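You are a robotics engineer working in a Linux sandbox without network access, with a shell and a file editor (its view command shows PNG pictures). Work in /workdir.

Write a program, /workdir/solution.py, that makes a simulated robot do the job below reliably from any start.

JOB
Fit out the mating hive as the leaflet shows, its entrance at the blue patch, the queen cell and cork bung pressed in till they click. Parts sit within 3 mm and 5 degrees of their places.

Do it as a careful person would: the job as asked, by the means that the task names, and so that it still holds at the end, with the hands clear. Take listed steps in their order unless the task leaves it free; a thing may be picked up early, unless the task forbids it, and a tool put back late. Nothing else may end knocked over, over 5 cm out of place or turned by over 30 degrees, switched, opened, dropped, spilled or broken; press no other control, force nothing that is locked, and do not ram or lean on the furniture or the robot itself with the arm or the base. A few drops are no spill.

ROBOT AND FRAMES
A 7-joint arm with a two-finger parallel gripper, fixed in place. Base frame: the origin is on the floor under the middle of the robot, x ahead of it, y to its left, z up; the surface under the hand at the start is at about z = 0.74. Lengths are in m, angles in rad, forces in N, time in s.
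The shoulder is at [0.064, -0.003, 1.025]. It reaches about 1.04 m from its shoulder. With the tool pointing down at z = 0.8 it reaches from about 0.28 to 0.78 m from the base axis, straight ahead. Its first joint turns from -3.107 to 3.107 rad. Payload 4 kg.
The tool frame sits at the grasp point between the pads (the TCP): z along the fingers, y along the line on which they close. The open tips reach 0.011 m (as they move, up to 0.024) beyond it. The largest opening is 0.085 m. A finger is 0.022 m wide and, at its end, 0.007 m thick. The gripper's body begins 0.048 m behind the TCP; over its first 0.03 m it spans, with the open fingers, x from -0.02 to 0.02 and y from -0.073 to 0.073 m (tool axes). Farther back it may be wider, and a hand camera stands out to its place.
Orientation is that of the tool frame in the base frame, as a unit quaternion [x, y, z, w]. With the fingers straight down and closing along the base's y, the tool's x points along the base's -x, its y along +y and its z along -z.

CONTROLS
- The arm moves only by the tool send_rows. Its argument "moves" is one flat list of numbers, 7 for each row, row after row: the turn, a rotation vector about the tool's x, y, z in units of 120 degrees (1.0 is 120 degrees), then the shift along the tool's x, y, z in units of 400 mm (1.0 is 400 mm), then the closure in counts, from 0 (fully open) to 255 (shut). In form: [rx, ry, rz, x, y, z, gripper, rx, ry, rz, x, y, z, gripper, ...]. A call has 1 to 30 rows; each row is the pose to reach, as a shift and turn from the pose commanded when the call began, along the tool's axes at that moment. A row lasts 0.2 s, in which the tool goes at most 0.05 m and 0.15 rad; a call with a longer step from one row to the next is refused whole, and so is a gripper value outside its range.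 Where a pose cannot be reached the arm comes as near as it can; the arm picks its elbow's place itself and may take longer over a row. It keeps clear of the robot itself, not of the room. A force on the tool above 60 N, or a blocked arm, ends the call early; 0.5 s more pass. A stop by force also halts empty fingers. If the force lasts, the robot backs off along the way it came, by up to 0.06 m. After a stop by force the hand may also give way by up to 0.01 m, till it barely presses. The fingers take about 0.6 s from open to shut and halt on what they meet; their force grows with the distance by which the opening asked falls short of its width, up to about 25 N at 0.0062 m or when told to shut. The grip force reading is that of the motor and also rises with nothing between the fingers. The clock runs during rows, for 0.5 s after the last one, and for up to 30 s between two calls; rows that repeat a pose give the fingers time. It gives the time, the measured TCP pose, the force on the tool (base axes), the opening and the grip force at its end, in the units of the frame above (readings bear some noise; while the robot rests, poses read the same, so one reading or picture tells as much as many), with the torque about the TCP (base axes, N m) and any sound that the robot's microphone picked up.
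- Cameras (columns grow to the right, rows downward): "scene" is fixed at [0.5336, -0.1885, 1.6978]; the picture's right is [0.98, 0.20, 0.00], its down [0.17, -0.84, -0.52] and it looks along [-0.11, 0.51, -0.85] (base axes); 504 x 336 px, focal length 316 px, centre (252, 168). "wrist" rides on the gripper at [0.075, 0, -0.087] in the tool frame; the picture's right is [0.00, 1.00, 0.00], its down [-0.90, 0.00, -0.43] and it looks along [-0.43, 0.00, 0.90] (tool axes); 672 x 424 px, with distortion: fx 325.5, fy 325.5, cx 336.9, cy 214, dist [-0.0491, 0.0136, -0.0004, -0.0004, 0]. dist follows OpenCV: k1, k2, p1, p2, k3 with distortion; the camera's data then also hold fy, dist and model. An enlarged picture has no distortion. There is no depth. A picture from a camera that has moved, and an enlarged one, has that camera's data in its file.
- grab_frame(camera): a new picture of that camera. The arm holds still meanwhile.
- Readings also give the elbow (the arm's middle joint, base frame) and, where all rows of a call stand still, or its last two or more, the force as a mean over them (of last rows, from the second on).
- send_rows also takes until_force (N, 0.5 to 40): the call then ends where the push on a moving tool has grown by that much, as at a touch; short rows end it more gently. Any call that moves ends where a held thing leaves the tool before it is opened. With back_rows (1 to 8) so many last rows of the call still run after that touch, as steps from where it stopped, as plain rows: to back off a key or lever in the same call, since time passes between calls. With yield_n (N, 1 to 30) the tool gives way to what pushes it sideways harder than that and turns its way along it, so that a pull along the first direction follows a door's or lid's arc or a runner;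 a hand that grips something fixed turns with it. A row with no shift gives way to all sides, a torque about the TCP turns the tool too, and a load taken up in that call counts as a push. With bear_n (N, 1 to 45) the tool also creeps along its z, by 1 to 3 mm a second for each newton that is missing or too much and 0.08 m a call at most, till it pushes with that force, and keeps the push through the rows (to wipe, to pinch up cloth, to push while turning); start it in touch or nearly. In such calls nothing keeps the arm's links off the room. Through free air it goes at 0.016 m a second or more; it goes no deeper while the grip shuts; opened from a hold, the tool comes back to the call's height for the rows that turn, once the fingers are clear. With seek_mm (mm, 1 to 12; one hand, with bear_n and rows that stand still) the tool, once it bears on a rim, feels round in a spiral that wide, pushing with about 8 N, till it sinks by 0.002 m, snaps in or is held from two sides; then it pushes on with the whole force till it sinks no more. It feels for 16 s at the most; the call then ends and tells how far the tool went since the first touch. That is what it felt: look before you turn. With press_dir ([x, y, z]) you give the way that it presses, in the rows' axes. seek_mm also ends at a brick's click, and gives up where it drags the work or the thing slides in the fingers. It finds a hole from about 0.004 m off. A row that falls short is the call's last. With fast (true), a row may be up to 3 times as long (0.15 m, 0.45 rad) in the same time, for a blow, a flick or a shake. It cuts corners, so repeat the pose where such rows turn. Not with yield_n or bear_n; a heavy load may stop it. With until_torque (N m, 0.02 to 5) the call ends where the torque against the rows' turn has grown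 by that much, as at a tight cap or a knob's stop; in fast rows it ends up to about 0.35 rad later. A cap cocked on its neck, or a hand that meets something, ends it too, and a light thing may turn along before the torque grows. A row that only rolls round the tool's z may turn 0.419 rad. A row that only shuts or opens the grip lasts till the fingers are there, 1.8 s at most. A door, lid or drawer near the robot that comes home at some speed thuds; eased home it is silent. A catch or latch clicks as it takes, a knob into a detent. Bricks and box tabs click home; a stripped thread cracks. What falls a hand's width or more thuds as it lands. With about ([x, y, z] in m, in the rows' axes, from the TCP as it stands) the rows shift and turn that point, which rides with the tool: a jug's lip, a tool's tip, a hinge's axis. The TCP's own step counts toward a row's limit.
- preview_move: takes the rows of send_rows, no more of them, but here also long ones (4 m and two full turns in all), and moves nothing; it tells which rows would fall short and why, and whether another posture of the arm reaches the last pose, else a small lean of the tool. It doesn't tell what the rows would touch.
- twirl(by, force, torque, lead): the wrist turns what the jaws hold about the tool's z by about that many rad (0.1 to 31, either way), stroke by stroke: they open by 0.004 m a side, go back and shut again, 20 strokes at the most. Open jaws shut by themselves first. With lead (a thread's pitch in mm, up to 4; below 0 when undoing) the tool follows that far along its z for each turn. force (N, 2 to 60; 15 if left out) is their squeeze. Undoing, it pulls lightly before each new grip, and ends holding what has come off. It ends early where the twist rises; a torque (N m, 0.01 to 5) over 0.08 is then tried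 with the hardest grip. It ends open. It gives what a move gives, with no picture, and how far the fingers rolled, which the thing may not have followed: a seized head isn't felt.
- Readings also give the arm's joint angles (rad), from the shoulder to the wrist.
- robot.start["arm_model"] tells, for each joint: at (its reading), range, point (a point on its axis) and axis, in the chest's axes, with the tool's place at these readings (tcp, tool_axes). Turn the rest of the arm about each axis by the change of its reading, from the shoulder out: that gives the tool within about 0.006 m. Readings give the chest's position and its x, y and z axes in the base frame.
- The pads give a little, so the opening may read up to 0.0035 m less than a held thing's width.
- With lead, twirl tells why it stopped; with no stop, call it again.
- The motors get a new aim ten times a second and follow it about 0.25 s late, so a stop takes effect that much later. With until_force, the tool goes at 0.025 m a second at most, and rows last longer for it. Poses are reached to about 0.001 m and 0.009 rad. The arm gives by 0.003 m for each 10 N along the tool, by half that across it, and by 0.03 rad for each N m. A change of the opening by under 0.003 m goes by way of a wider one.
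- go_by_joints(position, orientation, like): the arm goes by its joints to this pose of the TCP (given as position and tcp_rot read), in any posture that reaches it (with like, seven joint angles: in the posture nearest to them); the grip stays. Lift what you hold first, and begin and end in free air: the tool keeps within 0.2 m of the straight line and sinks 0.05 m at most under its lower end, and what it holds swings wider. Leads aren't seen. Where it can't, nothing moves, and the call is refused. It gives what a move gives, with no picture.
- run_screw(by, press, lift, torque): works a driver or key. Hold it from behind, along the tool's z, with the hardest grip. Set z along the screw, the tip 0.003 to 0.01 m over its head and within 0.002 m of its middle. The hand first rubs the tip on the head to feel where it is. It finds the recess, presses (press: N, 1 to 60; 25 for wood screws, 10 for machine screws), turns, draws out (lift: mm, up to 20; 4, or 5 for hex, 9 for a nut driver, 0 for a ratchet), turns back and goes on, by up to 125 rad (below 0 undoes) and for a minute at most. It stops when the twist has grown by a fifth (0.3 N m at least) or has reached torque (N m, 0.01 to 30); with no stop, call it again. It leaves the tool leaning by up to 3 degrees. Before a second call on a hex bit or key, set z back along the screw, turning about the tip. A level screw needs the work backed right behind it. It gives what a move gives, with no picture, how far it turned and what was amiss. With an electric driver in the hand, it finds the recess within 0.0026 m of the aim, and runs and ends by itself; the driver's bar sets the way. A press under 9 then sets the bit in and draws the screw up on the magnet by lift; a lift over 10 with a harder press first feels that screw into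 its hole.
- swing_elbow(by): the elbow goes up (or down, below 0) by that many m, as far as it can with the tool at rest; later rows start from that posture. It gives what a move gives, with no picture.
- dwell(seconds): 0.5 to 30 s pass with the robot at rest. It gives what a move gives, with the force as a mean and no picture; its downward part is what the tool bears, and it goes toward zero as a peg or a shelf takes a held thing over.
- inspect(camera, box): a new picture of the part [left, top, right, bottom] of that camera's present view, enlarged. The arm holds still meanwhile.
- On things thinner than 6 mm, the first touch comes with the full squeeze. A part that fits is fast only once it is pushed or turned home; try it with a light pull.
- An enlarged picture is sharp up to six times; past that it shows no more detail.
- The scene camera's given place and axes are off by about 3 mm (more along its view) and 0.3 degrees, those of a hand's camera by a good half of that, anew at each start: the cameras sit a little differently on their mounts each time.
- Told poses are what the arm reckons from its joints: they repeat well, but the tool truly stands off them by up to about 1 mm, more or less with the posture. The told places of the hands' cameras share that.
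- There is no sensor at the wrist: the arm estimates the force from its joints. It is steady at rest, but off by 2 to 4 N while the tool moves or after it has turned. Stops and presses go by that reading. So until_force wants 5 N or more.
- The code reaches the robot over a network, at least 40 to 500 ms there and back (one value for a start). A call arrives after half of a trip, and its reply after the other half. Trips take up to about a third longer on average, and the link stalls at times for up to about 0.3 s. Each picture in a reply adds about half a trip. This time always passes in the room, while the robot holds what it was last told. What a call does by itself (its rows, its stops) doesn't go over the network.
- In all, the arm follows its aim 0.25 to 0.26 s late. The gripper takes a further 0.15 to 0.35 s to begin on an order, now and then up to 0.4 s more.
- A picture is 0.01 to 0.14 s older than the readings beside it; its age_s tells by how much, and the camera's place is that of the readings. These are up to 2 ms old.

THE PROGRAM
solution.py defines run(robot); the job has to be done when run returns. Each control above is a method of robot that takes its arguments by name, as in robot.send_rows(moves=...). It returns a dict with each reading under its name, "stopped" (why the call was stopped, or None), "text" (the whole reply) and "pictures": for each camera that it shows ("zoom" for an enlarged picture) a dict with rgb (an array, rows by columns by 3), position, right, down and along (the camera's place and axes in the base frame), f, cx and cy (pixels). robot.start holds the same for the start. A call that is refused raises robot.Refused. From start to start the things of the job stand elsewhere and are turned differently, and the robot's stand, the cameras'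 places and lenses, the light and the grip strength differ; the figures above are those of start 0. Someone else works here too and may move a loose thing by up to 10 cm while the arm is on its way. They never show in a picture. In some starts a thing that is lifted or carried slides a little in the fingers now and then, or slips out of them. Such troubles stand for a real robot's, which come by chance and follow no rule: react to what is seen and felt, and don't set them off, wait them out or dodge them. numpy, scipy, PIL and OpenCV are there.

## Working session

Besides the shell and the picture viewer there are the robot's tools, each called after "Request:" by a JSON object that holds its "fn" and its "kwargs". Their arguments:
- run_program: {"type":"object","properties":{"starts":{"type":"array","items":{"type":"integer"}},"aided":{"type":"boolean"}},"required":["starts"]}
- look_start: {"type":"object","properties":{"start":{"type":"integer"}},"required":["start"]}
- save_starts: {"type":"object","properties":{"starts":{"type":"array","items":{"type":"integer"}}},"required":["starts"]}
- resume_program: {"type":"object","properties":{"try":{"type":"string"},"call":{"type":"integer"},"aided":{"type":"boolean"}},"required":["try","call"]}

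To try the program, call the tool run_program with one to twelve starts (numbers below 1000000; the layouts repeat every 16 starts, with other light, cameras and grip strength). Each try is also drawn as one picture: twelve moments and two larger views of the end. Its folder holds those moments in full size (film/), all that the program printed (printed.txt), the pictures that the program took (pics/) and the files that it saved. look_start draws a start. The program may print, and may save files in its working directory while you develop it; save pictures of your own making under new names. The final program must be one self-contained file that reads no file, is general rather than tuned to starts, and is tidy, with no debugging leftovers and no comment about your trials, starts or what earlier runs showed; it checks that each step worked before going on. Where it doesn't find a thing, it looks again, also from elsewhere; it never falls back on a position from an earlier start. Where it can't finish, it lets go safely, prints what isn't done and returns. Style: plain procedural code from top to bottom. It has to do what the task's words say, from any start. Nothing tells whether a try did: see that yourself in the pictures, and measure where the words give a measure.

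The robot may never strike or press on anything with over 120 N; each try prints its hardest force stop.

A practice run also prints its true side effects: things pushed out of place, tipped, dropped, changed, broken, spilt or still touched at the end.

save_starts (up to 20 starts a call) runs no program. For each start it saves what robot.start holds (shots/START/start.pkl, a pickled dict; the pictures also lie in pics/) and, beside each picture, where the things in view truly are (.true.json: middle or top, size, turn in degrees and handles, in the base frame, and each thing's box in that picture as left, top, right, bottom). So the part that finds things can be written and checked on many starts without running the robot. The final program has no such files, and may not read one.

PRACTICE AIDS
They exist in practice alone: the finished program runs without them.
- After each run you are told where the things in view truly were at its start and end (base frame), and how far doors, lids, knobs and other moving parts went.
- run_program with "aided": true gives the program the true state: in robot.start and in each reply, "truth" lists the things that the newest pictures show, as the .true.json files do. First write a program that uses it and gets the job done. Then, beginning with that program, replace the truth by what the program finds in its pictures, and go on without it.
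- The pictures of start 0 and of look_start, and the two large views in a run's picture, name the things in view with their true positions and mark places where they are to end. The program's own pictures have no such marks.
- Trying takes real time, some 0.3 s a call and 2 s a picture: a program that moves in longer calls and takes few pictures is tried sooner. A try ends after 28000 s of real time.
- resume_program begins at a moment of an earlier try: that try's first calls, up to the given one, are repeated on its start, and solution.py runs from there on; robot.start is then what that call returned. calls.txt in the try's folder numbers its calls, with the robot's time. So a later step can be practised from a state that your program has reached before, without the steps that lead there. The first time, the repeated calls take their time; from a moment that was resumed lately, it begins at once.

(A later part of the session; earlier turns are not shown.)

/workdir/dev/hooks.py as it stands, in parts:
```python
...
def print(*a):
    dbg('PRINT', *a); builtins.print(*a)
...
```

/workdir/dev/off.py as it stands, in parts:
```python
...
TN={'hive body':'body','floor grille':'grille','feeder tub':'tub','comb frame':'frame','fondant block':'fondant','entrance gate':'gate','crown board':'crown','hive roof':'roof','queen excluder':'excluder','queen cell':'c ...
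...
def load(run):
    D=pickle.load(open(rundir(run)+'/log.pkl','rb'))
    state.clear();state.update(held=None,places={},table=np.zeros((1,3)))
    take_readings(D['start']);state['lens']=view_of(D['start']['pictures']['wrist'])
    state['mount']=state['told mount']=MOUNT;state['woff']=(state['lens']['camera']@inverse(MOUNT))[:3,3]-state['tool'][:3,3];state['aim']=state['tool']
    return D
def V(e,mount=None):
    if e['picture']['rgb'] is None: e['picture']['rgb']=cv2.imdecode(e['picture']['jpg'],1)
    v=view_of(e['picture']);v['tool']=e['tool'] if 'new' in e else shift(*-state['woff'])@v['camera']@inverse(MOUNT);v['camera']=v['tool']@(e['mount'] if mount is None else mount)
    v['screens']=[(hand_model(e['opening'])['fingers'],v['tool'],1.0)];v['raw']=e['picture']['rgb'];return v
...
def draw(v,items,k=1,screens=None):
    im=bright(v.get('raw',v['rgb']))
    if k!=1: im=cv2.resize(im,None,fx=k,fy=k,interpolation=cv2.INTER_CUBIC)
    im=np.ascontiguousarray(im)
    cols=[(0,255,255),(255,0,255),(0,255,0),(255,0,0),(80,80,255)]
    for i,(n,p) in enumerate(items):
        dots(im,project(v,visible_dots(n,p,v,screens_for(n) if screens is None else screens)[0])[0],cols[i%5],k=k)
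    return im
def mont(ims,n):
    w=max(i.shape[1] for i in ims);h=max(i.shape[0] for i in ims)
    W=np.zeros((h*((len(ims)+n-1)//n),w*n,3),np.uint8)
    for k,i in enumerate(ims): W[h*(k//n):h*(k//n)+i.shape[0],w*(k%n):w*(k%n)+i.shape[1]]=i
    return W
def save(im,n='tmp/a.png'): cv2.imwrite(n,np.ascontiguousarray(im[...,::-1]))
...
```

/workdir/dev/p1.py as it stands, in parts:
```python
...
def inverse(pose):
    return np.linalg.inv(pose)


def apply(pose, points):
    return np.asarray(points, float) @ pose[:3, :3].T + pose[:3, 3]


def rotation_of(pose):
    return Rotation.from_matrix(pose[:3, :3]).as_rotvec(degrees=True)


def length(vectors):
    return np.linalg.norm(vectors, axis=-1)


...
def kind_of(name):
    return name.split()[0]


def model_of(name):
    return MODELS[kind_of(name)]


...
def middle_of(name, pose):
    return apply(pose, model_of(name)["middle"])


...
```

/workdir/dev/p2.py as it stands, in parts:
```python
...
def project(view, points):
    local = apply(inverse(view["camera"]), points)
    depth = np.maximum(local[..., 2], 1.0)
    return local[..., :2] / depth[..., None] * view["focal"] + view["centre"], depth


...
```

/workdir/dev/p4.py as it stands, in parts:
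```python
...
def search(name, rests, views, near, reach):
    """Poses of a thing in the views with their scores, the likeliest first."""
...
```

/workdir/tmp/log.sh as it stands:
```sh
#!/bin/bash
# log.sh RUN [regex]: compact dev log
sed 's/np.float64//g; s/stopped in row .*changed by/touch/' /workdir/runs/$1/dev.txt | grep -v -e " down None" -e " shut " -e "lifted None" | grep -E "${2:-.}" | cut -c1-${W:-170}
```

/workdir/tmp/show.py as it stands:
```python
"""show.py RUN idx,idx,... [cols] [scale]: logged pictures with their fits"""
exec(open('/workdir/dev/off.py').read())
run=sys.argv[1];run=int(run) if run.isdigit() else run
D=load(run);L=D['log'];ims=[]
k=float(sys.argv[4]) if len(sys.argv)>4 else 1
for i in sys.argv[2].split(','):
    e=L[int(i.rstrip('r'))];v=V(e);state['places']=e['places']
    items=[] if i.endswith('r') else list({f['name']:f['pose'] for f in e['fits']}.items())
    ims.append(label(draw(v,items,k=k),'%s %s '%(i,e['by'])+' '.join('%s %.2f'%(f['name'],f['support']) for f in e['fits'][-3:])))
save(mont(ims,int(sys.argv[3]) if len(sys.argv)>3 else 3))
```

```bash
cd /workdir && for s in 49 55 58; do echo == $s; W=260 tmp/log.sh 016_start$s | awk '/PLAN body/{f=1} f' | grep -v -e wide -e leaflet -e ">> send_rows \['touch" | cut -c1-200 | head -32; done
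```

```text
== 49
[98 190s p25] PLAN body {'pose': '[ -0.  -62.   94.5] [  0. 180.   0.]', 'width': 12, 'cost': (3.034303921457719), 'name': 'body', 'source': '[274.7 650.3 740.4] [ -0.03  -0.07 -44.37]', 'target': '[4
[105 210s p27]  seen body [-0.2  1.2  0.2] [ 0.21 -0.13  0.03] 0.66 joints [74. 52.  1. 56. -1. 72. 62.]
[113 226s p28]  in hand body [-0.5 -0.2  1. ] [-0.21  0.31 -0.2 ] [0.71, 0.67, 0.62]
[113 226s p28]  base floor [ 0.2 -0.1 -0.2] [-0.   -0.    0.09] 0.86 joints [48. 40.  2. 77. -1. 63. 89.]
[120 238s p28]  inserted touch 0 [-0.1 -0.  -0.1] [-0.03  0.05  0.3 ] [ 1.4 -2.1 -3.8] False
[127 248s p29] SEATED body [ 1.3  0.6 -0.5] [ 0.21 -0.38  0.17] [0.65, 0.6] (0.8721804511278195, (0.665))
[128 248s p29] PLAN gate {'pose': '[ -0.  -14.5  55.1] [-118.71 -118.71  -16.68]', 'width': 44, 'cost': (19.56971734217823), 'name': 'gate', 'source': '[305.4 296.8 745.1] [  0.03  -0.04 -44.94]', 'ta
[135 262s p31]  seen gate [-1.3 -0.3  0.3] [0.05 0.   0.01] 0.79 joints [ 61.  21.  11. 134. -16.   9.  10.]
[143 276s p32]  in hand gate [ 0.1 -0.   0.7] [-0.06 -0.02 -0.05] [0.9, 0.89, 0.84]
[143 276s p32]  base body [-0.1 -0.4 -0. ] [-0.02  0.    0.07] 0.64 joints [ 69.  25.  23.  99. -12.  42.   4.]
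[146 281s p33]  in hand gate [0.1 0.  0.1] [ 0.01 -0.1  -0.07] [0.29, 0.27, 0.24]
[146 281s p33]  base body [-0.1  0.2 -0. ] [-0.01  0.   -0.  ] 0.8 joints [ 66.  32.  20. 105. -17.  30.   9.]
[153 293s p33]  inserted touch 0 [ 0.4 -0.6 -0.8] [-0.06 -0.03  0.14] [-0.7  1.3  2.6] False
[160 302s p34] SEATED gate [0. 0. 0.] [ 0.  0. -0.] [0.0, -0.06] (0.0, 0.0)
[163 310s p35] SEATED gate [ 1.4 -0.2  0.1] [ 0.07  0.12 -0.16] [0.71, 0.71] (0.9841269841269841, (0.945))
[164 310s p35] PLAN excluder {'pose': '[-0.  -4.1 99.8] [-123.13 -123.13   -8.61]', 'width': 4, 'cost': (12.541581852749937), 'name': 'excluder', 'source': '[760.  166.1 748.5] [  1.21   2.9  -44.97]'
[171 326s p37]  seen excluder [-1.  -0.7  0.4] [-0.9   0.27  0.13] 0.5 joints [ 14.  64.  20.  30. -25.  83.  41.]
[179 342s p38]  in hand excluder [-0.1  2.5 -1.3] [ 0.9   0.08 -0.16] [0.52, 0.54, 0.49]
[179 342s p38]  base body [-0.1 -0.7  0.2] [-0.06  0.02  0.02] 0.7 joints [ 54.  39.  25.  65. -18.  72.  15.]
[186 357s p38]  inserted touch 0 [ 0.2  0.1 -4. ] [-0.05  0.47  0.05] [ 0.2 -0.1  0.1] False
[188 359s p39]  in hand excluder [-0.   0.9 -0.8] [ 0.01  0.03 -0.12] [0.6, 0.57, 0.5]
[189 377s p39]    >> send_rows ['the tool went since the first touch: [0.0005, 0.0044, -0.0003]']
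[189 377s p39]  felt round [ 4.6 -2.6 -2.5] [-0.34  0.35 -0.09] [ 2.5 -2.6  6.8] False
[194 387s p40]  in hand excluder [-0.   1.2  0.5] [ 0.63 -0.    0.05] [0.54, 0.5, 0.43]
[194 387s p40]  base body [-1.4 -0.5 -0.2] [-0.02  0.01  0.17] 0.76 joints [ 51.  39.  20.  63. -15.  73.  13.]
[200 397s p40]  inserted touch 0 [ 10.2   0.4 -89.9] [ 0.44 -0.03 -0.03] [0.8 1.2 2.3] False
[202 399s p41]  in hand excluder [0.3 1.2 0.6] [ 0.75 -0.2   0.01] [0.56, 0.51, 0.46]
[203 417s p41]    >> send_rows ['the tool went since the first touch: [0.0012, -0.0007, -0.0014]']
[203 417s p41]  felt round [  9.4   1.2 -89. ] [ 0.34  1.75 -0.83] [5.3 6.2 6.8] False
[208 423s p42]  in hand excluder [ 0.1 -1.2  0.9] [-1.11 -0.07 -0.03] [0.52, 0.47, 0.4]
[208 423s p42]  base body [ 1.5 -0.7 -0.1] [-0.02  0.01 -0.36] 0.71 joints [ 50.  40.  18.  60. -13.  76.  12.]
[214 433s p42]  inserted touch 0 [ 11.6   0.4 -89.2] [-0.13 -0.25 -0.06] [ 1.9  1.6 -1.5] False
== 55
[95 161s p24] PLAN body {'pose': '[-93.4 -62.   95.8] [179.56   0.    12.56]', 'width': 12, 'cost': (34.02176719694792), 'name': 'body', 'source': '[243.8 830.7 738.1] [-0.37  0.28 64.56]', 'target': 
[97 168s p24]    >> swing_elbow ['out of reach, approached as far as the arm can: row 1']
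[97 168s p24]   elbow [ 79.  70.  27.  18. -25.  87.  -6.] [ 0.3  0.4 -0.2] [ 0.17 -0.11  0.13]
[102 175s p25]    >> swing_elbow ['out of reach, approached as far as the arm can: row 1']
[102 175s p25]   elbow [ 79.  70.  27.  18. -25.  87.  -6.] [ 0.2  0.2 -0.2] [ 0.08 -0.18  0.12]
[104 176s p26]  seen body [1.7 0.7 0.3] [ 0.23 -0.09 -0.09] 0.64 joints [ 79.  70.  27.  18. -25.  87.  -6.]
[112 196s p26]    >> swing_elbow ['out of reach, approached as far as the arm can: row 1']
[112 196s p26]   elbow [  78.   40.   17.   80.   -3.   64. -107.] [-0.2 -0.8  0.1] [0.13 0.39 0.02]
[114 198s p27]  in hand body [-4.6 -0.1 -5.3] [-0.17  3.34  0.02] [0.69, 0.67, 0.61]
[114 198s p27]  base floor [-1.7  0.8 -0.1] [-0.    0.    0.11] 0.95 joints [  77.   40.   17.   80.   -3.   65. -107.]
[120 207s p27]  inserted stopped in row 10: the force on the tool changed b 0 [0.5 0.2 0.3] [-0.06  0.03  0.06] [ 0.   0.8 -3.9] False
[127 216s p28] SEATED body [-0.5  0.3 -0.5] [ 0.14  0.15 -0.2 ] [0.64, 0.59] (0.7480314960629921, (0.635))
[128 216s p28] PLAN gate {'pose': '[ -0.  -14.5  55.1] [-118.71 -118.71  -16.68]', 'width': 44, 'cost': (19.86582290876651), 'name': 'gate', 'source': '[234.1 296.  745.1] [ -0.13   0.07 -44.92]', 'ta
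[135 227s p30]  seen gate [-1.  -0.8 -0. ] [ 0.   -0.02 -0.03] 0.81 joints [ 71.  19.   7. 140.  22.   7. -41.]
[143 239s p31]  in hand gate [ 0.1 -0.  -0. ] [-0.23 -0.18 -0.11] [0.86, 0.85, 0.81]
[143 239s p31]  base body [ 0.1 -0.4 -0. ] [-0.01 -0.   -0.01] 0.48 joints [ 58.  20.  -3. 106.   9.  39. -22.]
[146 243s p32]  in hand gate [ 0.  -0.1 -0.1] [-0.14 -0.04 -0.03] [0.33, 0.3, 0.28]
[146 243s p32]  base body [ 0.3  0.3 -0.1] [-0.01 -0.   -0.01] 0.67 joints [ 60.  27.  -1. 112.  11.  25. -25.]
[153 253s p32]  inserted touch 0 [ 0.   0.3 -1. ] [ 0.06  0.15 -0.11] [ 0.1 -0.6  0.3] False
[160 262s p33] SEATED gate [0. 0. 0.] [-0.  0. -0.] [0.0, -0.06] (0.0, 0.0)
[162 268s p33]    >> swing_elbow ['out of reach, approached as far as the arm can: row 1']
[162 268s p33]   elbow [ 17.  19. -38. 109.   2.  39. 127.] [0.1 0.7 0.3] [-0.05 -0.03  0.09]
[164 269s p34] SEATED gate [0.8 1.5 1. ] [ 0.13 -0.11 -0.01] [0.76, 0.76] (0.9824561403508771, (0.855))
[165 269s p34] PLAN excluder {'pose': '[-0.   0.  98.5] [127.28 127.28   0.  ]', 'width': 4, 'cost': (2.6076134124436616), 'name': 'excluder', 'source': '[686.7 165.9 746.5] [  1.09   3.05 -44.89]', '
[172 282s p36]  seen excluder [ 1.1 -0.3  0.3] [-0.38 -0.1  -0.14] 0.5 joints [15. 57.  6. 45. -7. 81. 35.]
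[180 297s p37]  in hand excluder [-0.2  1.1  1. ] [0.18 0.1  0.02] [0.68, 0.65, 0.59]
[180 297s p37]  base body [-0.  -1.4  0.2] [-0.14 -0.01 -0.01] 0.53 joints [49. 37.  6. 65. -4. 78.  1.]
[187 311s p37]  inserted touch 0 [ 0.3 -0.3 -0.7] [ 0.1  -0.45  0.1 ] [-0.4  0.6  0.1] False
[194 319s p38] SEATED excluder [-1.   0.5 -0.8] [ 0.14 -0.59  0.53] [0.22, 0.18] (0.9015544041450777, (0.965))
[197 325s p39] SEATED excluder [-3.3  0.1 -0.2] [-0.05  0.46  0.26] [0.28, 0.22] (0.9438502673796791, (0.955))
[197 325s p39] FIND AGAIN excluder [445.8 408.2 770.1] [  0.12   0.11 -45.2 ]
[202 333s p40]    >> swing_elbow ['out of reach, approached as far as the arm can: row 1']
== 58
[98 172s p24] PLAN body {'pose': '[ 0.  62.  94.5] [180.   0.   0.]', 'width': 12, 'cost': (2.7452360912999483), 'name': 'body', 'source': '[589.8 391.2 740.2] [-0.02  0.12 86.16]', 'target': '[555.1 
[105 186s p26]  seen body [-0.9 -2.  -0.1] [-0.48  0.26 -0.08] 0.55 joints [38. 49. -4. 61.  3. 69. 44.]
[113 206s p26]    >> swing_elbow ['out of reach, approached as far as the arm can: row 1']
[113 206s p26]   elbow [ 10.  42.  23.  76. -17.  65. -76.] [ 0.5 -0.3 -0.5] [ 0.16 -0.01  0.05]
[115 208s p27]  in hand body [0.5 0.1 0.1] [ 0.2  -0.25  0.07] [0.58, 0.54, 0.49]
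[115 208s p27]  base floor [-0.8  0.5 -0. ] [ 0.   -0.    0.04] 0.84 joints [ 10.  42.  23.  76. -17.  65. -76.]
[122 217s p27]  inserted touch 0 [-1.  -0.6 -3. ] [-0.04  0.16  0.02] [ 0.1  3.  -1.5] False
[124 219s p28]  in hand body [ 0.8 -0.2  0.3] [-0.16 -0.7  -0.07] [0.65, 0.62, 0.56]
[125 232s p28]    >> send_rows ['the tool went since the first touch: [-0.0011, -0.0017, -0.0036]', 'stopped in row 2: it sank and bears again, or is held from two sides; the commanded pose is now the
[125 232s p28]  felt round [0.1 0.4 0.8] [-0.19  0.38  0.98] [ 0.3 -0.2 -1.9] False
[132 240s p29] SEATED body [-0.8 -0.8 -0.7] [-0.13  0.37 -0.44] [0.64, 0.57] (0.782608695652174, (0.69))
[133 240s p29] PLAN gate {'pose': '[-0.  0. 89.] [127.28 127.28   0.  ]', 'width': 36, 'cost': (0.735926312870875), 'name': 'fondant', 'source': '[386.5 -71.1 740.1] [  -0.03   -0.01 -136.16]', 'targe
[141 254s p31]  seen fondant [-0.2  0.5  0.3] [-0.19  0.11 -0.02] 0.67 joints [ -2.  21.  14. 123.  -8.  37. -25.]
[150 270s p32]  in hand fondant [-0.4  0.3 -0. ] [ 0.08  0.3  -0.04] [0.7, 0.67, 0.62]
[152 274s p32]  set down [ 0.1  0.4 -0.8] [ 0.08 -0.1  -0.05] [-0.3  1.  -1.9]
[156 279s p32] FIND AGAIN fondant [616.6 354.4 740.9] [ -0.12   0.23 -56.11]
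[162 286s p34] confirm fondant [((0.54), '[616.3 354.8 740.1] [ -0.01   0.01 -56.01]'), ((0.44), '[624.3 360.2 739.9] [  0.01   0.   124.07]')]
[162 286s p34] PLAN gate {'pose': '[-0.  14.5 55.1] [118.71 118.71 -16.68]', 'width': 44, 'cost': (30.059275565857543), 'name': 'gate', 'source': '[326.4  -4.2 745. ] [  0.1   -0.11 -89.83]', 'target'
[169 296s p36]  seen gate [ 0.6 -1.5  0.6] [-0.04  0.03  0.08] 0.83 joints [  3.  28.   5. 120.  -2.  49.   3.]
[178 314s p37]  in hand gate [-0.1  0.8 -2.2] [-1.15  0.05 -0.06] [0.7, 0.68, 0.63]
[178 314s p37]  base body [1.1 1.  0.3] [ 0.11  0.   -0.04] 0.46 joints [-17.  12. -23. 119.  10.  35. 168.]
[181 318s p38]  in hand gate [-0.1  0.1  0. ] [ 0.17  0.04 -0.01] [0.75, 0.73, 0.68]
[181 318s p38]  base body [ 0.   0.1 -0.1] [ 0.01 -0.   -0.05] 0.6 joints [-12.  21. -17. 124.  18.  22. 160.]
[186 324s p38]  inserted touch 0 [ -6.1   0.3 -25.4] [-0.12  0.25 -0.17] [-2.8  0.6  0.7] False
[188 325s p39]  in hand gate [-0.1 -0.  -0.1] [ 0.06  0.03 -0.03] [0.57, 0.54, 0.5]
[189 329s p39]    >> send_rows ['the tool went since the first touch: [-0.0012, 0.0, -0.0248]', 'stopped in row 2: it sank and bears again, or is held from two sides; the commanded pose is now the mea
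[189 329s p39]  felt round [ 1.8  0.1 -1.6] [ 0.29 -0.62  0.04] [ 0.3  1.3 -0.9] False
[196 337s p40] SEATED gate [ 0.7 -0.4  0.8] [ 0.51 -0.29 -0.08] [0.72, 0.73] (0.946236559139785, (0.93))
[197 337s p40] PLAN excluder {'pose': '[-0.   0.  98.5] [127.28 127.28   0.  ]', 'width': 4, 'cost': (3.019987383462898), 'name': 'excluder', 'source': '[ 555.  -418.4  747.9] [  2.46   2.51 -89.86]',
[204 352s p42]  seen excluder [ 0.8 -0.7  0.5] [-0.55  0.04  0.06] 0.37 joints [-35.  58.  22.  44. -21.  83.  50.]
[205 354s p42] FIND AGAIN excluder [ 555.  -418.4  747.9] [  2.46   2.51 -89.86]
[211 362s p44] confirm excluder [((0.2), '[ 551.8 -283.4  748. ] [ -0.28  -0.51 -89.75]'), ((0.17), '[ 566.9 -283.4  748. ] [-0.23  0.57 89.93]')]
```

```bash
cd /workdir && python3 tmp/show.py 016_start49 37,38,39,37r,38r,39r 3 0.9
```

```text
(no output)
```

View /workdir/tmp/a.png

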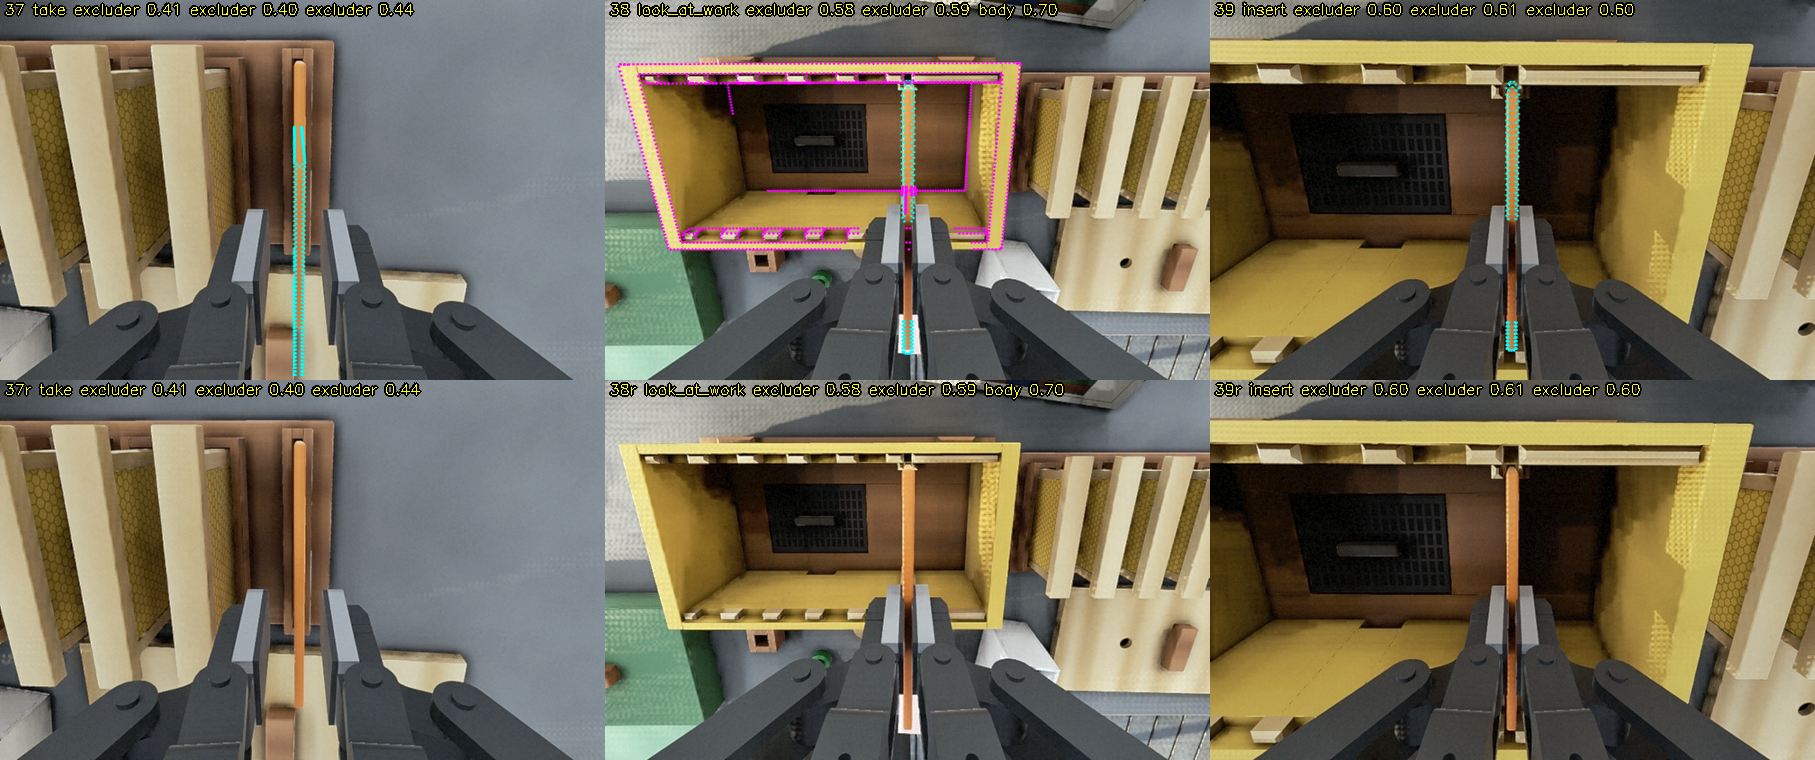

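```bash
cd /workdir && cat > tmp/inhand.py <<'E'
"""inhand.py RUNS: estimated vs true middle of held part"""
exec(open('/workdir/dev/off.py').read())
import re
for run in sys.argv[2:]:
    D=load(run);L=D['log'];print(run)
    for i,e in enumerate(L):
        if not e['held'] or not re.search(sys.argv[1],e['held'][0]): continue
        n,H=e['held'];P=e['tool']@H
        ts=[np.array(t['centre'])*1000 for t in e['truth'] or [] if TN.get(t['name'])==kind_of(n)]
        F=[f for f in e['fits'] if f['name']==n]
        if not ts or not F: continue
        c=min(ts,key=lambda c:length(c-middle_of(n,P)))
        f=max(zip([f['support']-d for f,d in zip(F,(0,.04,.1))],range(3)));f=F[f[1]]
        mid=model_of(n)['middle']
        print('  %3d %-9s %-6s true'%(i,n,e['by'][:6]),(apply(inverse(P),c)-mid).round(1),'est',(apply(inverse(P)@f['pose'],mid)-mid).round(1),rotation_of(inverse(P)@f['pose']).round(1),'%.2f'%f['support'])
E
python3 tmp/inhand.py 'excl|frame' 016_start{49,51,52,53,54,55,63} | head -120
```

```text
016_start49
   38 excluder  look_a true [-0.3 -0.5 -6.5] est [-0.   1.7 -1.3] [ 0.9  0.1 -0.2] 0.58
   39 excluder  insert true [ 0.4 -2.  -5.2] est [ 0.   0.9 -0.8] [ 0.   0.  -0.1] 0.60
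   40 excluder  look_a true [-0.  -2.8 -4.2] est [-0.   0.7  0.5] [ 0.6 -0.   0. ] 0.54
   41 excluder  insert true [ 0.1 -3.4 -4.3] est [0.1 0.5 0.6] [ 0.8 -0.2  0. ] 0.56
   42 excluder  look_a true [-0.2 -5.4 -4.6] est [ 0.1 -0.2  0.8] [-1.1 -0.1 -0. ] 0.52
   43 excluder  insert true [-0.3 -5.2 -5.6] est [-0.1 -0.2  0.4] [0.1 0.2 0. ] 0.56
   44 excluder  look_a true [-0.  -5.2 -5.8] est [-0.1 -0.3  0.4] [-0.8  0.1  0.1] 0.52
   45 excluder  insert true [ 0.2 -5.1 -6.2] est [-0.1  0.6  0.5] [0.2 0.1 0. ] 0.53
   46 excluder  look_a true [ 0.3 -5.8 -6.1] est [ 0.  -0.7  0.3] [-0.1 -0.1 -0.1] 0.53
   47 excluder  insert true [ 0.1 -5.8 -6.4] est [-0.1 -0.1  0.4] [0.2 0.1 0. ] 0.56
   48 excluder  look_a true [ 0.6 -6.8 -6.6] est [-0.1 -1.   0.1] [-0.8  0.1 -0. ] 0.50
   49 excluder  insert true [ 0.1 -6.3 -7.6] est [-0.1 -0.1  0.2] [-0.5  0.1  0. ] 0.52
016_start51
   44 excluder  look_a true [-0.3 -2.2  1.2] est [-0.1  1.4  0.8] [ 0.4  0.1 -0. ] 0.52
   56 frame 1   look_a true [-1.3 -0.4 -1.5] est [-0.   0.6 -0.1] [-0.1  0.   0.1] 0.90
   57 frame 1   insert true [-0.7 -1.5 -1.9] est [-0.  0. -0.] [-0.  0.  0.] 0.95
   61 frame 2   look_a true [-0.4 -1.  -0.8] est [-0.  -0.   0.5] [-0.   0.   0.1] 0.95
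   62 frame 2   insert true [-1.  -1.4 -1.5] est [0.  0.  0.2] [-0.  0. -0.] 0.96
   66 frame 3   look_a true [-0.8 -0.2 -1.3] est [-0.   0.4  0.3] [-0.1 -0.   0.1] 0.95
   67 frame 3   insert true [-0.5 -1.6 -1.2] est [ 0.  -0.1  0.1] [-0.1 -0.   0. ] 0.97
   71 frame 4   look_a true [-0.  -1.6 -1.1] est [-0.1  0.4  0.7] [-0.  -0.  -0.1] 0.93
   72 frame 4   insert true [-0.  -1.9 -1.6] est [ 0.  -1.   0.2] [-1.4  0.   0.1] 0.95
   76 frame 5   look_a true [-0.9  0.4 -0.9] est [-0.1  0.6  0.7] [ 0.3 -0.   0. ] 0.89
016_start52
   37 excluder  look_a true [ 0.2 -0.5 -1. ] est [-0.1  0.2 -0.1] [-0.1  0.1 -0.1] 0.54
   49 frame 1   look_a true [ 1.2  0.4 -1.8] est [-0.1  1.8  0.2] [-0.3 -0.  -0.2] 0.84
   50 frame 1   insert true [ 0.7 -2.4 -1.6] est [-0.  -0.4  0.1] [-0.7 -0.  -0. ] 0.86
016_start53
   40 excluder  look_a true [ 0.3 -0.   0.2] est [0.1 0.1 0.4] [ 0.1 -0.1  0. ] 0.57
   52 frame 1   look_a true [ 0.7 -1.4 -0.1] est [-0.   0.3  0.6] [-0.3 -0.  -0.1] 0.96
   56 frame 2   look_a true [ 0.2 -1.6 -0.8] est [0.  0.2 0.6] [-0.2  0.  -0. ] 0.97
   57 frame 2   insert true [ 0.8 -4.1  0. ] est [-0.  -2.2  1. ] [-4.1 -0.   0. ] 0.97
   61 frame 3   look_a true [ 0.5 -0.8 -0.5] est [-0.   1.3  0.3] [-0.5  0.  -0. ] 0.95
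   65 frame 4   look_a true [ 0.3 -1.7 -1. ] est [-0.  -0.7  0.4] [ 0.5 -0.   0. ] 0.95
   69 frame 5   look_a true [ 0.4  0.2 -1.3] est [0. 1. 0.] [ 0.4  0.  -0. ] 0.95
016_start54
   37 excluder  look_a true [-0.2  1.1 -0.6] est [-0.1  0.3  0.3] [0.3 0.  0.1] 0.66
   53 frame 1   look_a true [-0.4 -1.2 -0.1] est [-0.1  0.1  0.5] [-0.3  0.   0.1] 0.94
   57 frame 2   look_a true [-0.2 -0.8 -0.6] est [-0.1  0.3  0.2] [-0.1 -0.   0.1] 0.97
   61 frame 3   look_a true [ 0.7 -2.3 -1. ] est [-0.1 -1.2  0.5] [-0.4 -0.   0.1] 0.95
   62 frame 3   insert true [-0.4 -1.1 -1.3] est [ 0.  -0.1  0.1] [-0.  -0.1 -0. ] 0.96
   66 frame 4   look_a true [-0.1  0.3  0.1] est [-0.1  0.7  0.4] [ 0.5 -0.   0. ] 0.94
   70 frame 5   look_a true [ 0.2 -0.8 -0.5] est [-0.1  0.2  0.8] [ 0.1  0.  -0. ] 0.93
   71 frame 5   insert true [-0.1 -3.4 -0.1] est [-0.  -2.   0.7] [-2.9 -0.   0.1] 0.94
016_start55
   37 excluder  look_a true [-0.   2.4  1.1] est [-0.1  0.9  1. ] [0.2 0.1 0. ] 0.68
016_start63
   38 excluder  look_a true [0.  1.2 0.9] est [0.2 0.5 1. ] [ 0.6 -0.1  0.2] 0.58
   50 frame 1   look_a true [ 0.3 -0.8 -0.7] est [-0.1  1.1  0.4] [ 0.4 -0.1 -0. ] 0.93
   54 frame 2   look_a true [ 0.1  0.2 -0.5] est [-0.   1.2  0.9] [ 0.2 -0.  -0. ] 0.91
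   55 frame 2   insert true [-0.6 -3.6 -0.6] est [-0.  -2.3  0.6] [-3.3 -0.  -0. ] 0.95
   60 frame 3   look_a true [ 0.1 -0.5 -1.3] est [-0.1  1.   1.2] [ 0.2 -0.   0. ] 0.93
   61 frame 3   insert true [-0.1 -3.5 -0.8] est [ 0.  -2.5  0.5] [-3.4  0.  -0.1] 0.93
   66 frame 4   look_a true [-0.2 -1.2 -1.6] est [-0.   0.6  0.5] [-0.  -0.  -0.1] 0.92
   67 frame 4   insert true [-0.1 -3.8 -1.6] est [-0.1 -1.6  0.7] [-3.5  0.  -0. ] 0.92
   72 frame 5   look_a true [-0.1  0.8  0. ] est [-0.1  1.3  1.1] [ 0.3 -0.   0. ] 0.87
```

```bash
cd /workdir && for s in 52 51; do echo == $s; W=260 tmp/log.sh 016_start$s | awk '/PLAN frame 1/{f=1} f' | grep -v -e wide -e leaflet -e ">> send_rows \['touch" -e elbow -e PLAN| cut -c1-170 | head -$((s==52?14:36)); done; W=200 tmp/log.sh 016_start51 | awk '/PLAN roof/{f=1} f' | head -14
```

```text
== 52
[263 430s p48]  seen frame 1 [0.4 1.  0.4] [ 0.31  0.   -0.09] 0.86 joints [ 35.  54.  15.  55. -13.  72.  23.]
[271 444s p49]  in hand frame 1 [-0.   1.6  0.2] [-0.26 -0.05 -0.16] [0.74, 0.8, 0.68]
[271 444s p49]  base body [ 0.2  1.3 -0.1] [-0.01  0.01 -0.18] 0.55 joints [ 63.  50.  16.  55. -12.  77.  -4.]
[277 451s p49]  inserted None 9 [  0.2   0.2 -12.1] [ 0.2  -0.38  0.17] [0.5 0.7 4.9] False
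[279 452s p50]  in hand frame 1 [-0.  -0.9  0.1] [-0.67 -0.   -0.04] [0.86, 0.85, 0.8]
[280 465s p50]    >> send_rows ['the tool went since the first touch: [0.0029, 0.0003, -0.0058]', 'stopped in row 2: it sank and bears again, or is held from two sides; t
[280 465s p50]  felt round [ 2.7  1.8 -6.1] [ 1.2   0.12 -0.41] [-1.1 -1.6  0.8] False
[287 473s p51] SEATED frame 1 [ 3.3 -0.9 -3. ] [-1.02 -0.95  2.66] [0.36, 0.72] (0.9899497487437185, (0.995))
[290 480s p52] SEATED frame 1 [ 3.8  9.9 -3.5] [-1.49 -1.52  2.86] [0.26, 0.36] (0.8492063492063492, (0.97))
[290 480s p52] FIND AGAIN frame 1 [409.2 520.6 794.7] [  0.34   1.23 -44.64]
[296 488s p54] confirm frame 1 [((0.42), '[401.8 506.5 748. ] [ -0.04  -0.1  -42.01]'), ((0.42), '[414.9 521.1 748. ] [ -0.04  -0.1  -42.03]')]
[299 492s p55] confirm frame 1 [((0.12), '[406.5 431.5 748. ] [ 0.02 -0.04 45.13]'), ((0.11), '[422.2 415.8 748. ] [ 0.02 -0.05 45.08]')]
[302 495s p56] confirm frame 1 [((0.1), '[456.1 381.7 748.1] [ 0.02 -0.06 44.88]'), ((0.09), '[429.  408.8 748. ] [   0.06    0.03 -134.94]')]
[305 498s p57] confirm frame 1 [((0.74), '[547.5 474.5 748. ] [  -0.01   -0.01 -134.84]'), ((0.71), '[541.  481.1 748. ] [   0.02    0.   -134.93]')]
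== 51
[292 473s p55]  seen frame 1 [1.2 0.5 0.9] [-0.07 -0.56  0.01] 0.81 joints [ 41.  52.  17.  59. -15.  70.  20.]
[300 486s p56]  in hand frame 1 [-0.   0.6 -0.1] [-0.05  0.02  0.09] [0.9, 0.86, 0.77]
[300 486s p56]  base body [ 1.5 -0.  -0.1] [-0.01  0.01 -0.03] 0.7 joints [ 68.  52.  19.  52. -16.  78.  -7.]
[305 493s p56]  inserted touch 9 [  0.1  -0.1 -13.2] [-0.01 -0.42  0.25] [-1.2  1.5  2. ] False
[307 494s p57]  in hand frame 1 [-0.  0. -0.] [-0.01  0.01  0.  ] [0.95, 0.91, 0.82]
[308 498s p57]    >> send_rows ['the tool went since the first touch: [0.0008, 0.0013, -0.0052]', 'stopped in row 2: it sank and bears again, or is held from two sides; t
[308 498s p57]  felt round [ 1.6 -0.5 -8.4] [ 0.27 -3.17 -0.12] [-1.5  1.   1.1] False
[315 506s p58] SEATED frame 1 [ 0.7 -2.1  1.7] [-0.71 -1.04  0.02] [0.71, 0.89] (1.0, (1.0))
[323 518s p60]  seen frame 2 [0.6 0.2 0.9] [-0.27  0.01 -0.05] 0.98 joints [ 37.  53.  17.  56. -14.  72.  23.]
[331 531s p61]  in hand frame 2 [-0.1 -0.   0.5] [-0.    0.01  0.11] [0.95, 0.91, 0.85]
[331 531s p61]  base body [-0.1 -0.1 -0.2] [-0.    0.    0.04] 0.71 joints [ 65.  50.  17.  55. -14.  77.  -5.]
[336 538s p61]  inserted touch 3 [  0.2  -0.2 -13.5] [ 0.   -0.11 -0.35] [ 0.3 -0.7  0.6] False
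[338 539s p62]  in hand frame 2 [0.  0.  0.2] [-0.  0. -0.] [0.96, 0.92, 0.87]
[339 544s p62]    >> send_rows ['the tool went since the first touch: [0.0005, 0.0, -0.0122]', 'stopped in row 2: it sank and bears again, or is held from two sides; the 
[339 544s p62]  felt round [ 0.4  0.3 -1. ] [ 0.03  1.02 -0.2 ] [1.5 0.1 1.3] False
[346 552s p63] SEATED frame 2 [-0.5 -1.2  2.2] [-0.52 -0.54 -0.01] [0.95, 0.91] (1.0, (1.0))
[354 563s p65]  seen frame 3 [0.5 0.1 0.9] [-0.28  0.01 -0.01] 0.93 joints [ 33.  55.  17.  52. -14.  74.  25.]
[362 577s p66]  in hand frame 3 [-0.   0.3  0.3] [-0.11 -0.    0.08] [0.95, 0.91, 0.85]
[362 577s p66]  base body [-2.   0.1  0.3] [-0.   -0.01  0.  ] 0.69 joints [ 62.  49.  18.  57. -14.  76.  -2.]
[367 583s p66]  inserted touch 3 [ -0.3   0.1 -13. ] [-0.07 -0.37 -0.06] [-1.3  1.4  2.4] False
[369 584s p67]  in hand frame 3 [ 0.  -0.1  0.1] [-0.09 -0.02  0.02] [0.97, 0.93, 0.87]
[370 593s p67]    >> send_rows ['the tool went since the first touch: [-0.0006, 0.0009, -0.0118]', 'stopped in row 2: it sank and bears again, or is held from two sides; 
[370 593s p67]  felt round [ 0.2 -1.  -1.2] [0.12 2.36 0.17] [ 0.5 -0.6  0.9] False
[377 601s p68] SEATED frame 3 [ 0.7 -1.9  2.1] [-0.79 -1.07 -0.1 ] [0.76, 0.92] (1.0, (1.0))
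[385 612s p70]  seen frame 4 [0.6 0.2 1. ] [-0.27  0.03 -0.05] 0.92 joints [ 29.  58.  16.  47. -14.  77.  28.]
[393 626s p71]  in hand frame 4 [-0.   0.4  0.7] [-0.01 -0.04 -0.06] [0.93, 0.85, 0.8]
[393 626s p71]  base body [-0.4  0.2 -0.1] [ 0.01  0.01 -0.01] 0.73 joints [ 58.  48.  16.  58. -12.  75.   0.]
[398 633s p71]  inserted touch 4 [ -0.   -0.3 -11. ] [-0.04 -0.74 -0.13] [ 0.5 -1.5  1.2] False
[400 634s p72]  in hand frame 4 [ 0.  -2.   0.2] [-1.44  0.02  0.14] [0.95, 0.9, 0.84]
[401 638s p72]    >> send_rows ['the tool went since the first touch: [0.0001, 0.0001, -0.0102]', 'stopped in row 2: it sank and bears again, or is held from two sides; t
[401 638s p72]  felt round [ 0.7 -0.3 -1.1] [ 0.2   0.89 -0.06] [ 3.  -0.4  2.6] False
[408 647s p73] SEATED frame 4 [ 1.3 -1.7  2.5] [-1.05 -1.16 -0.01] [0.87, 0.9] (1.0, (1.0))
[416 657s p75]  seen frame 5 [ 0.3 -0.5  0.8] [-0.05  0.03 -0.02] 0.88 joints [ 24.  61.  14.  40. -13.  80.  30.]
[424 671s p76]  in hand frame 5 [-0.   0.8  0.7] [ 0.31 -0.01  0.03] [0.89, 0.88, 0.83]
[424 671s p76]  base body [-0.2 -0.3 -0. ] [-0.    0.01  0.03] 0.75 joints [ 55.  48.  14.  59. -11.  75.   3.]
[430 678s p76]  inserted None 5 [ 0.3 -0.1 -5.5] [0.17 0.03 0.01] [-1.  -0.2 -0.1] False
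[557 876s p94] PLAN roof {'pose': '[ 0.   0.  67.8] [180.   0.   0.]', 'width': 20, 'cost': (2.7458416401976873), 'name': 'roof', 'source': '[ 70.4 641.1 739.8] [  0.    -0.01 139.33]', 'target': '[44
[558 880s p94]    >> send_rows ['out of reach, approached as far as the arm can: row 8 (row 8: joint 6, 7 at its end (1 is at the shoulder); short by 0.013 m and 0.052 rad)']
[559 881s p94]    >> send_rows ['out of reach, approached as far as the arm can: row 1 (row 1: joint 6, 7 at its end (1 is at the shoulder); short by 0.006 m and 0.017 rad)']
[560 882s p94]    >> send_rows ['out of reach, approached as far as the arm can: row 1 (row 1: joint 6, 7 at its end (1 is at the shoulder); short by 0.006 m and 0.017 rad)']
[560 882s p94] PLAN roof {'pose': '[ 0.   0.  67.8] [180.   0.   0.]', 'width': 20, 'cost': (2.7458416401976873), 'name': 'roof', 'source': '[ 70.4 641.1 739.8] [  0.    -0.01 139.33]', 'target': '[44
[561 883s p94]    >> send_rows ['out of reach, approached as far as the arm can: row 1 (row 1: joint 6, 7 at its end (1 is at the shoulder); short by 0.006 m and 0.017 rad)']
[562 884s p94]    >> send_rows ['out of reach, approached as far as the arm can: row 1 (row 1: joint 6, 7 at its end (1 is at the shoulder); short by 0.006 m and 0.017 rad)']
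[563 884s p94]    >> send_rows ['out of reach, approached as far as the arm can: row 1 (row 1: joint 6, 7 at its end (1 is at the shoulder); short by 0.006 m and 0.017 rad)']
[563 884s p94] PLAN roof {'pose': '[ 0.   0.  67.8] [180.   0.   0.]', 'width': 20, 'cost': (2.7458416401976873), 'name': 'roof', 'source': '[ 70.4 641.1 739.8] [  0.    -0.01 139.33]', 'target': '[44
[564 886s p94]    >> send_rows ['out of reach, approached as far as the arm can: row 1 (row 1: joint 6, 7 at its end (1 is at the shoulder); short by 0.006 m and 0.017 rad)']
[565 887s p94]    >> send_rows ['out of reach, approached as far as the arm can: row 2 (row 2: joint 7 at its end (1 is at the shoulder); short by 0.022 m and 0.087 rad)']
[566 887s p94]    >> send_rows ['out of reach, approached as far as the arm can: row 1 (row 1: joint 7 at its end (1 is at the shoulder); short by 0.011 m and 0.035 rad)']
[566 887s p94] PLAN roof {'pose': '[ 0.   0.  67.8] [180.   0.   0.]', 'width': 20, 'cost': (2.7458416401976873), 'name': 'roof', 'source': '[ 70.4 641.1 739.8] [  0.    -0.01 139.33]', 'target': '[44
[567 888s p94]    >> send_rows ['out of reach, approached as far as the arm can: row 1 (row 1: joint 7 at its end (1 is at the shoulder); short by 0.01 m and 0.035 rad)']
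```

```bash
cd /workdir && cat > tmp/crop.py <<'E'
exec(open('/workdir/dev/off.py').read())
def crop(v,P,w=60,h=45,k=6,items=()):
    q=project(v,P)[0];im=draw(v,items,k=k,screens=[])
    return cv2.getRectSubPix(im,(w*k,h*k),(float((q[0]+.5)*k),float((q[1]+.5)*k)))
E
cat > tmp/t.py <<'E'
exec(open('/workdir/tmp/crop.py').read())
ims=[]
for run,i,n,pts in (('016_start63',50,'frame 1',[(0,61,75),(0,-61,80)]),('016_start53',52,'frame 1',[(0,61,75),(0,-61,80)]),('016_start54',57,'frame 2',[(0,61,75),(0,-61,80)]),('016_start51',61,'frame 2',[(0,61,75),(0,-61,80)]),
   ('016_start63',38,'excluder',[(0,54,0),(0,54,96),(0,-54,96),(0,30,96)]),('016_start54',37,'excluder',[(0,54,0),(0,54,96),(0,-54,96),(0,30,96)])):
    D=load(run);e=D['log'][i];v=V(e);P=[f for f in e['fits'] if f['name']==n][0]['pose']
    for p in pts: ims.append(crop(v,apply(P,p),100 if n[0]=='f' else 50,70 if n[0]=='f' else 35,4 if n[0]=='f' else 8,[(n,P)]))
save(mont(ims,4))
E
python3 tmp/t.py
```

```text
(no output)
```

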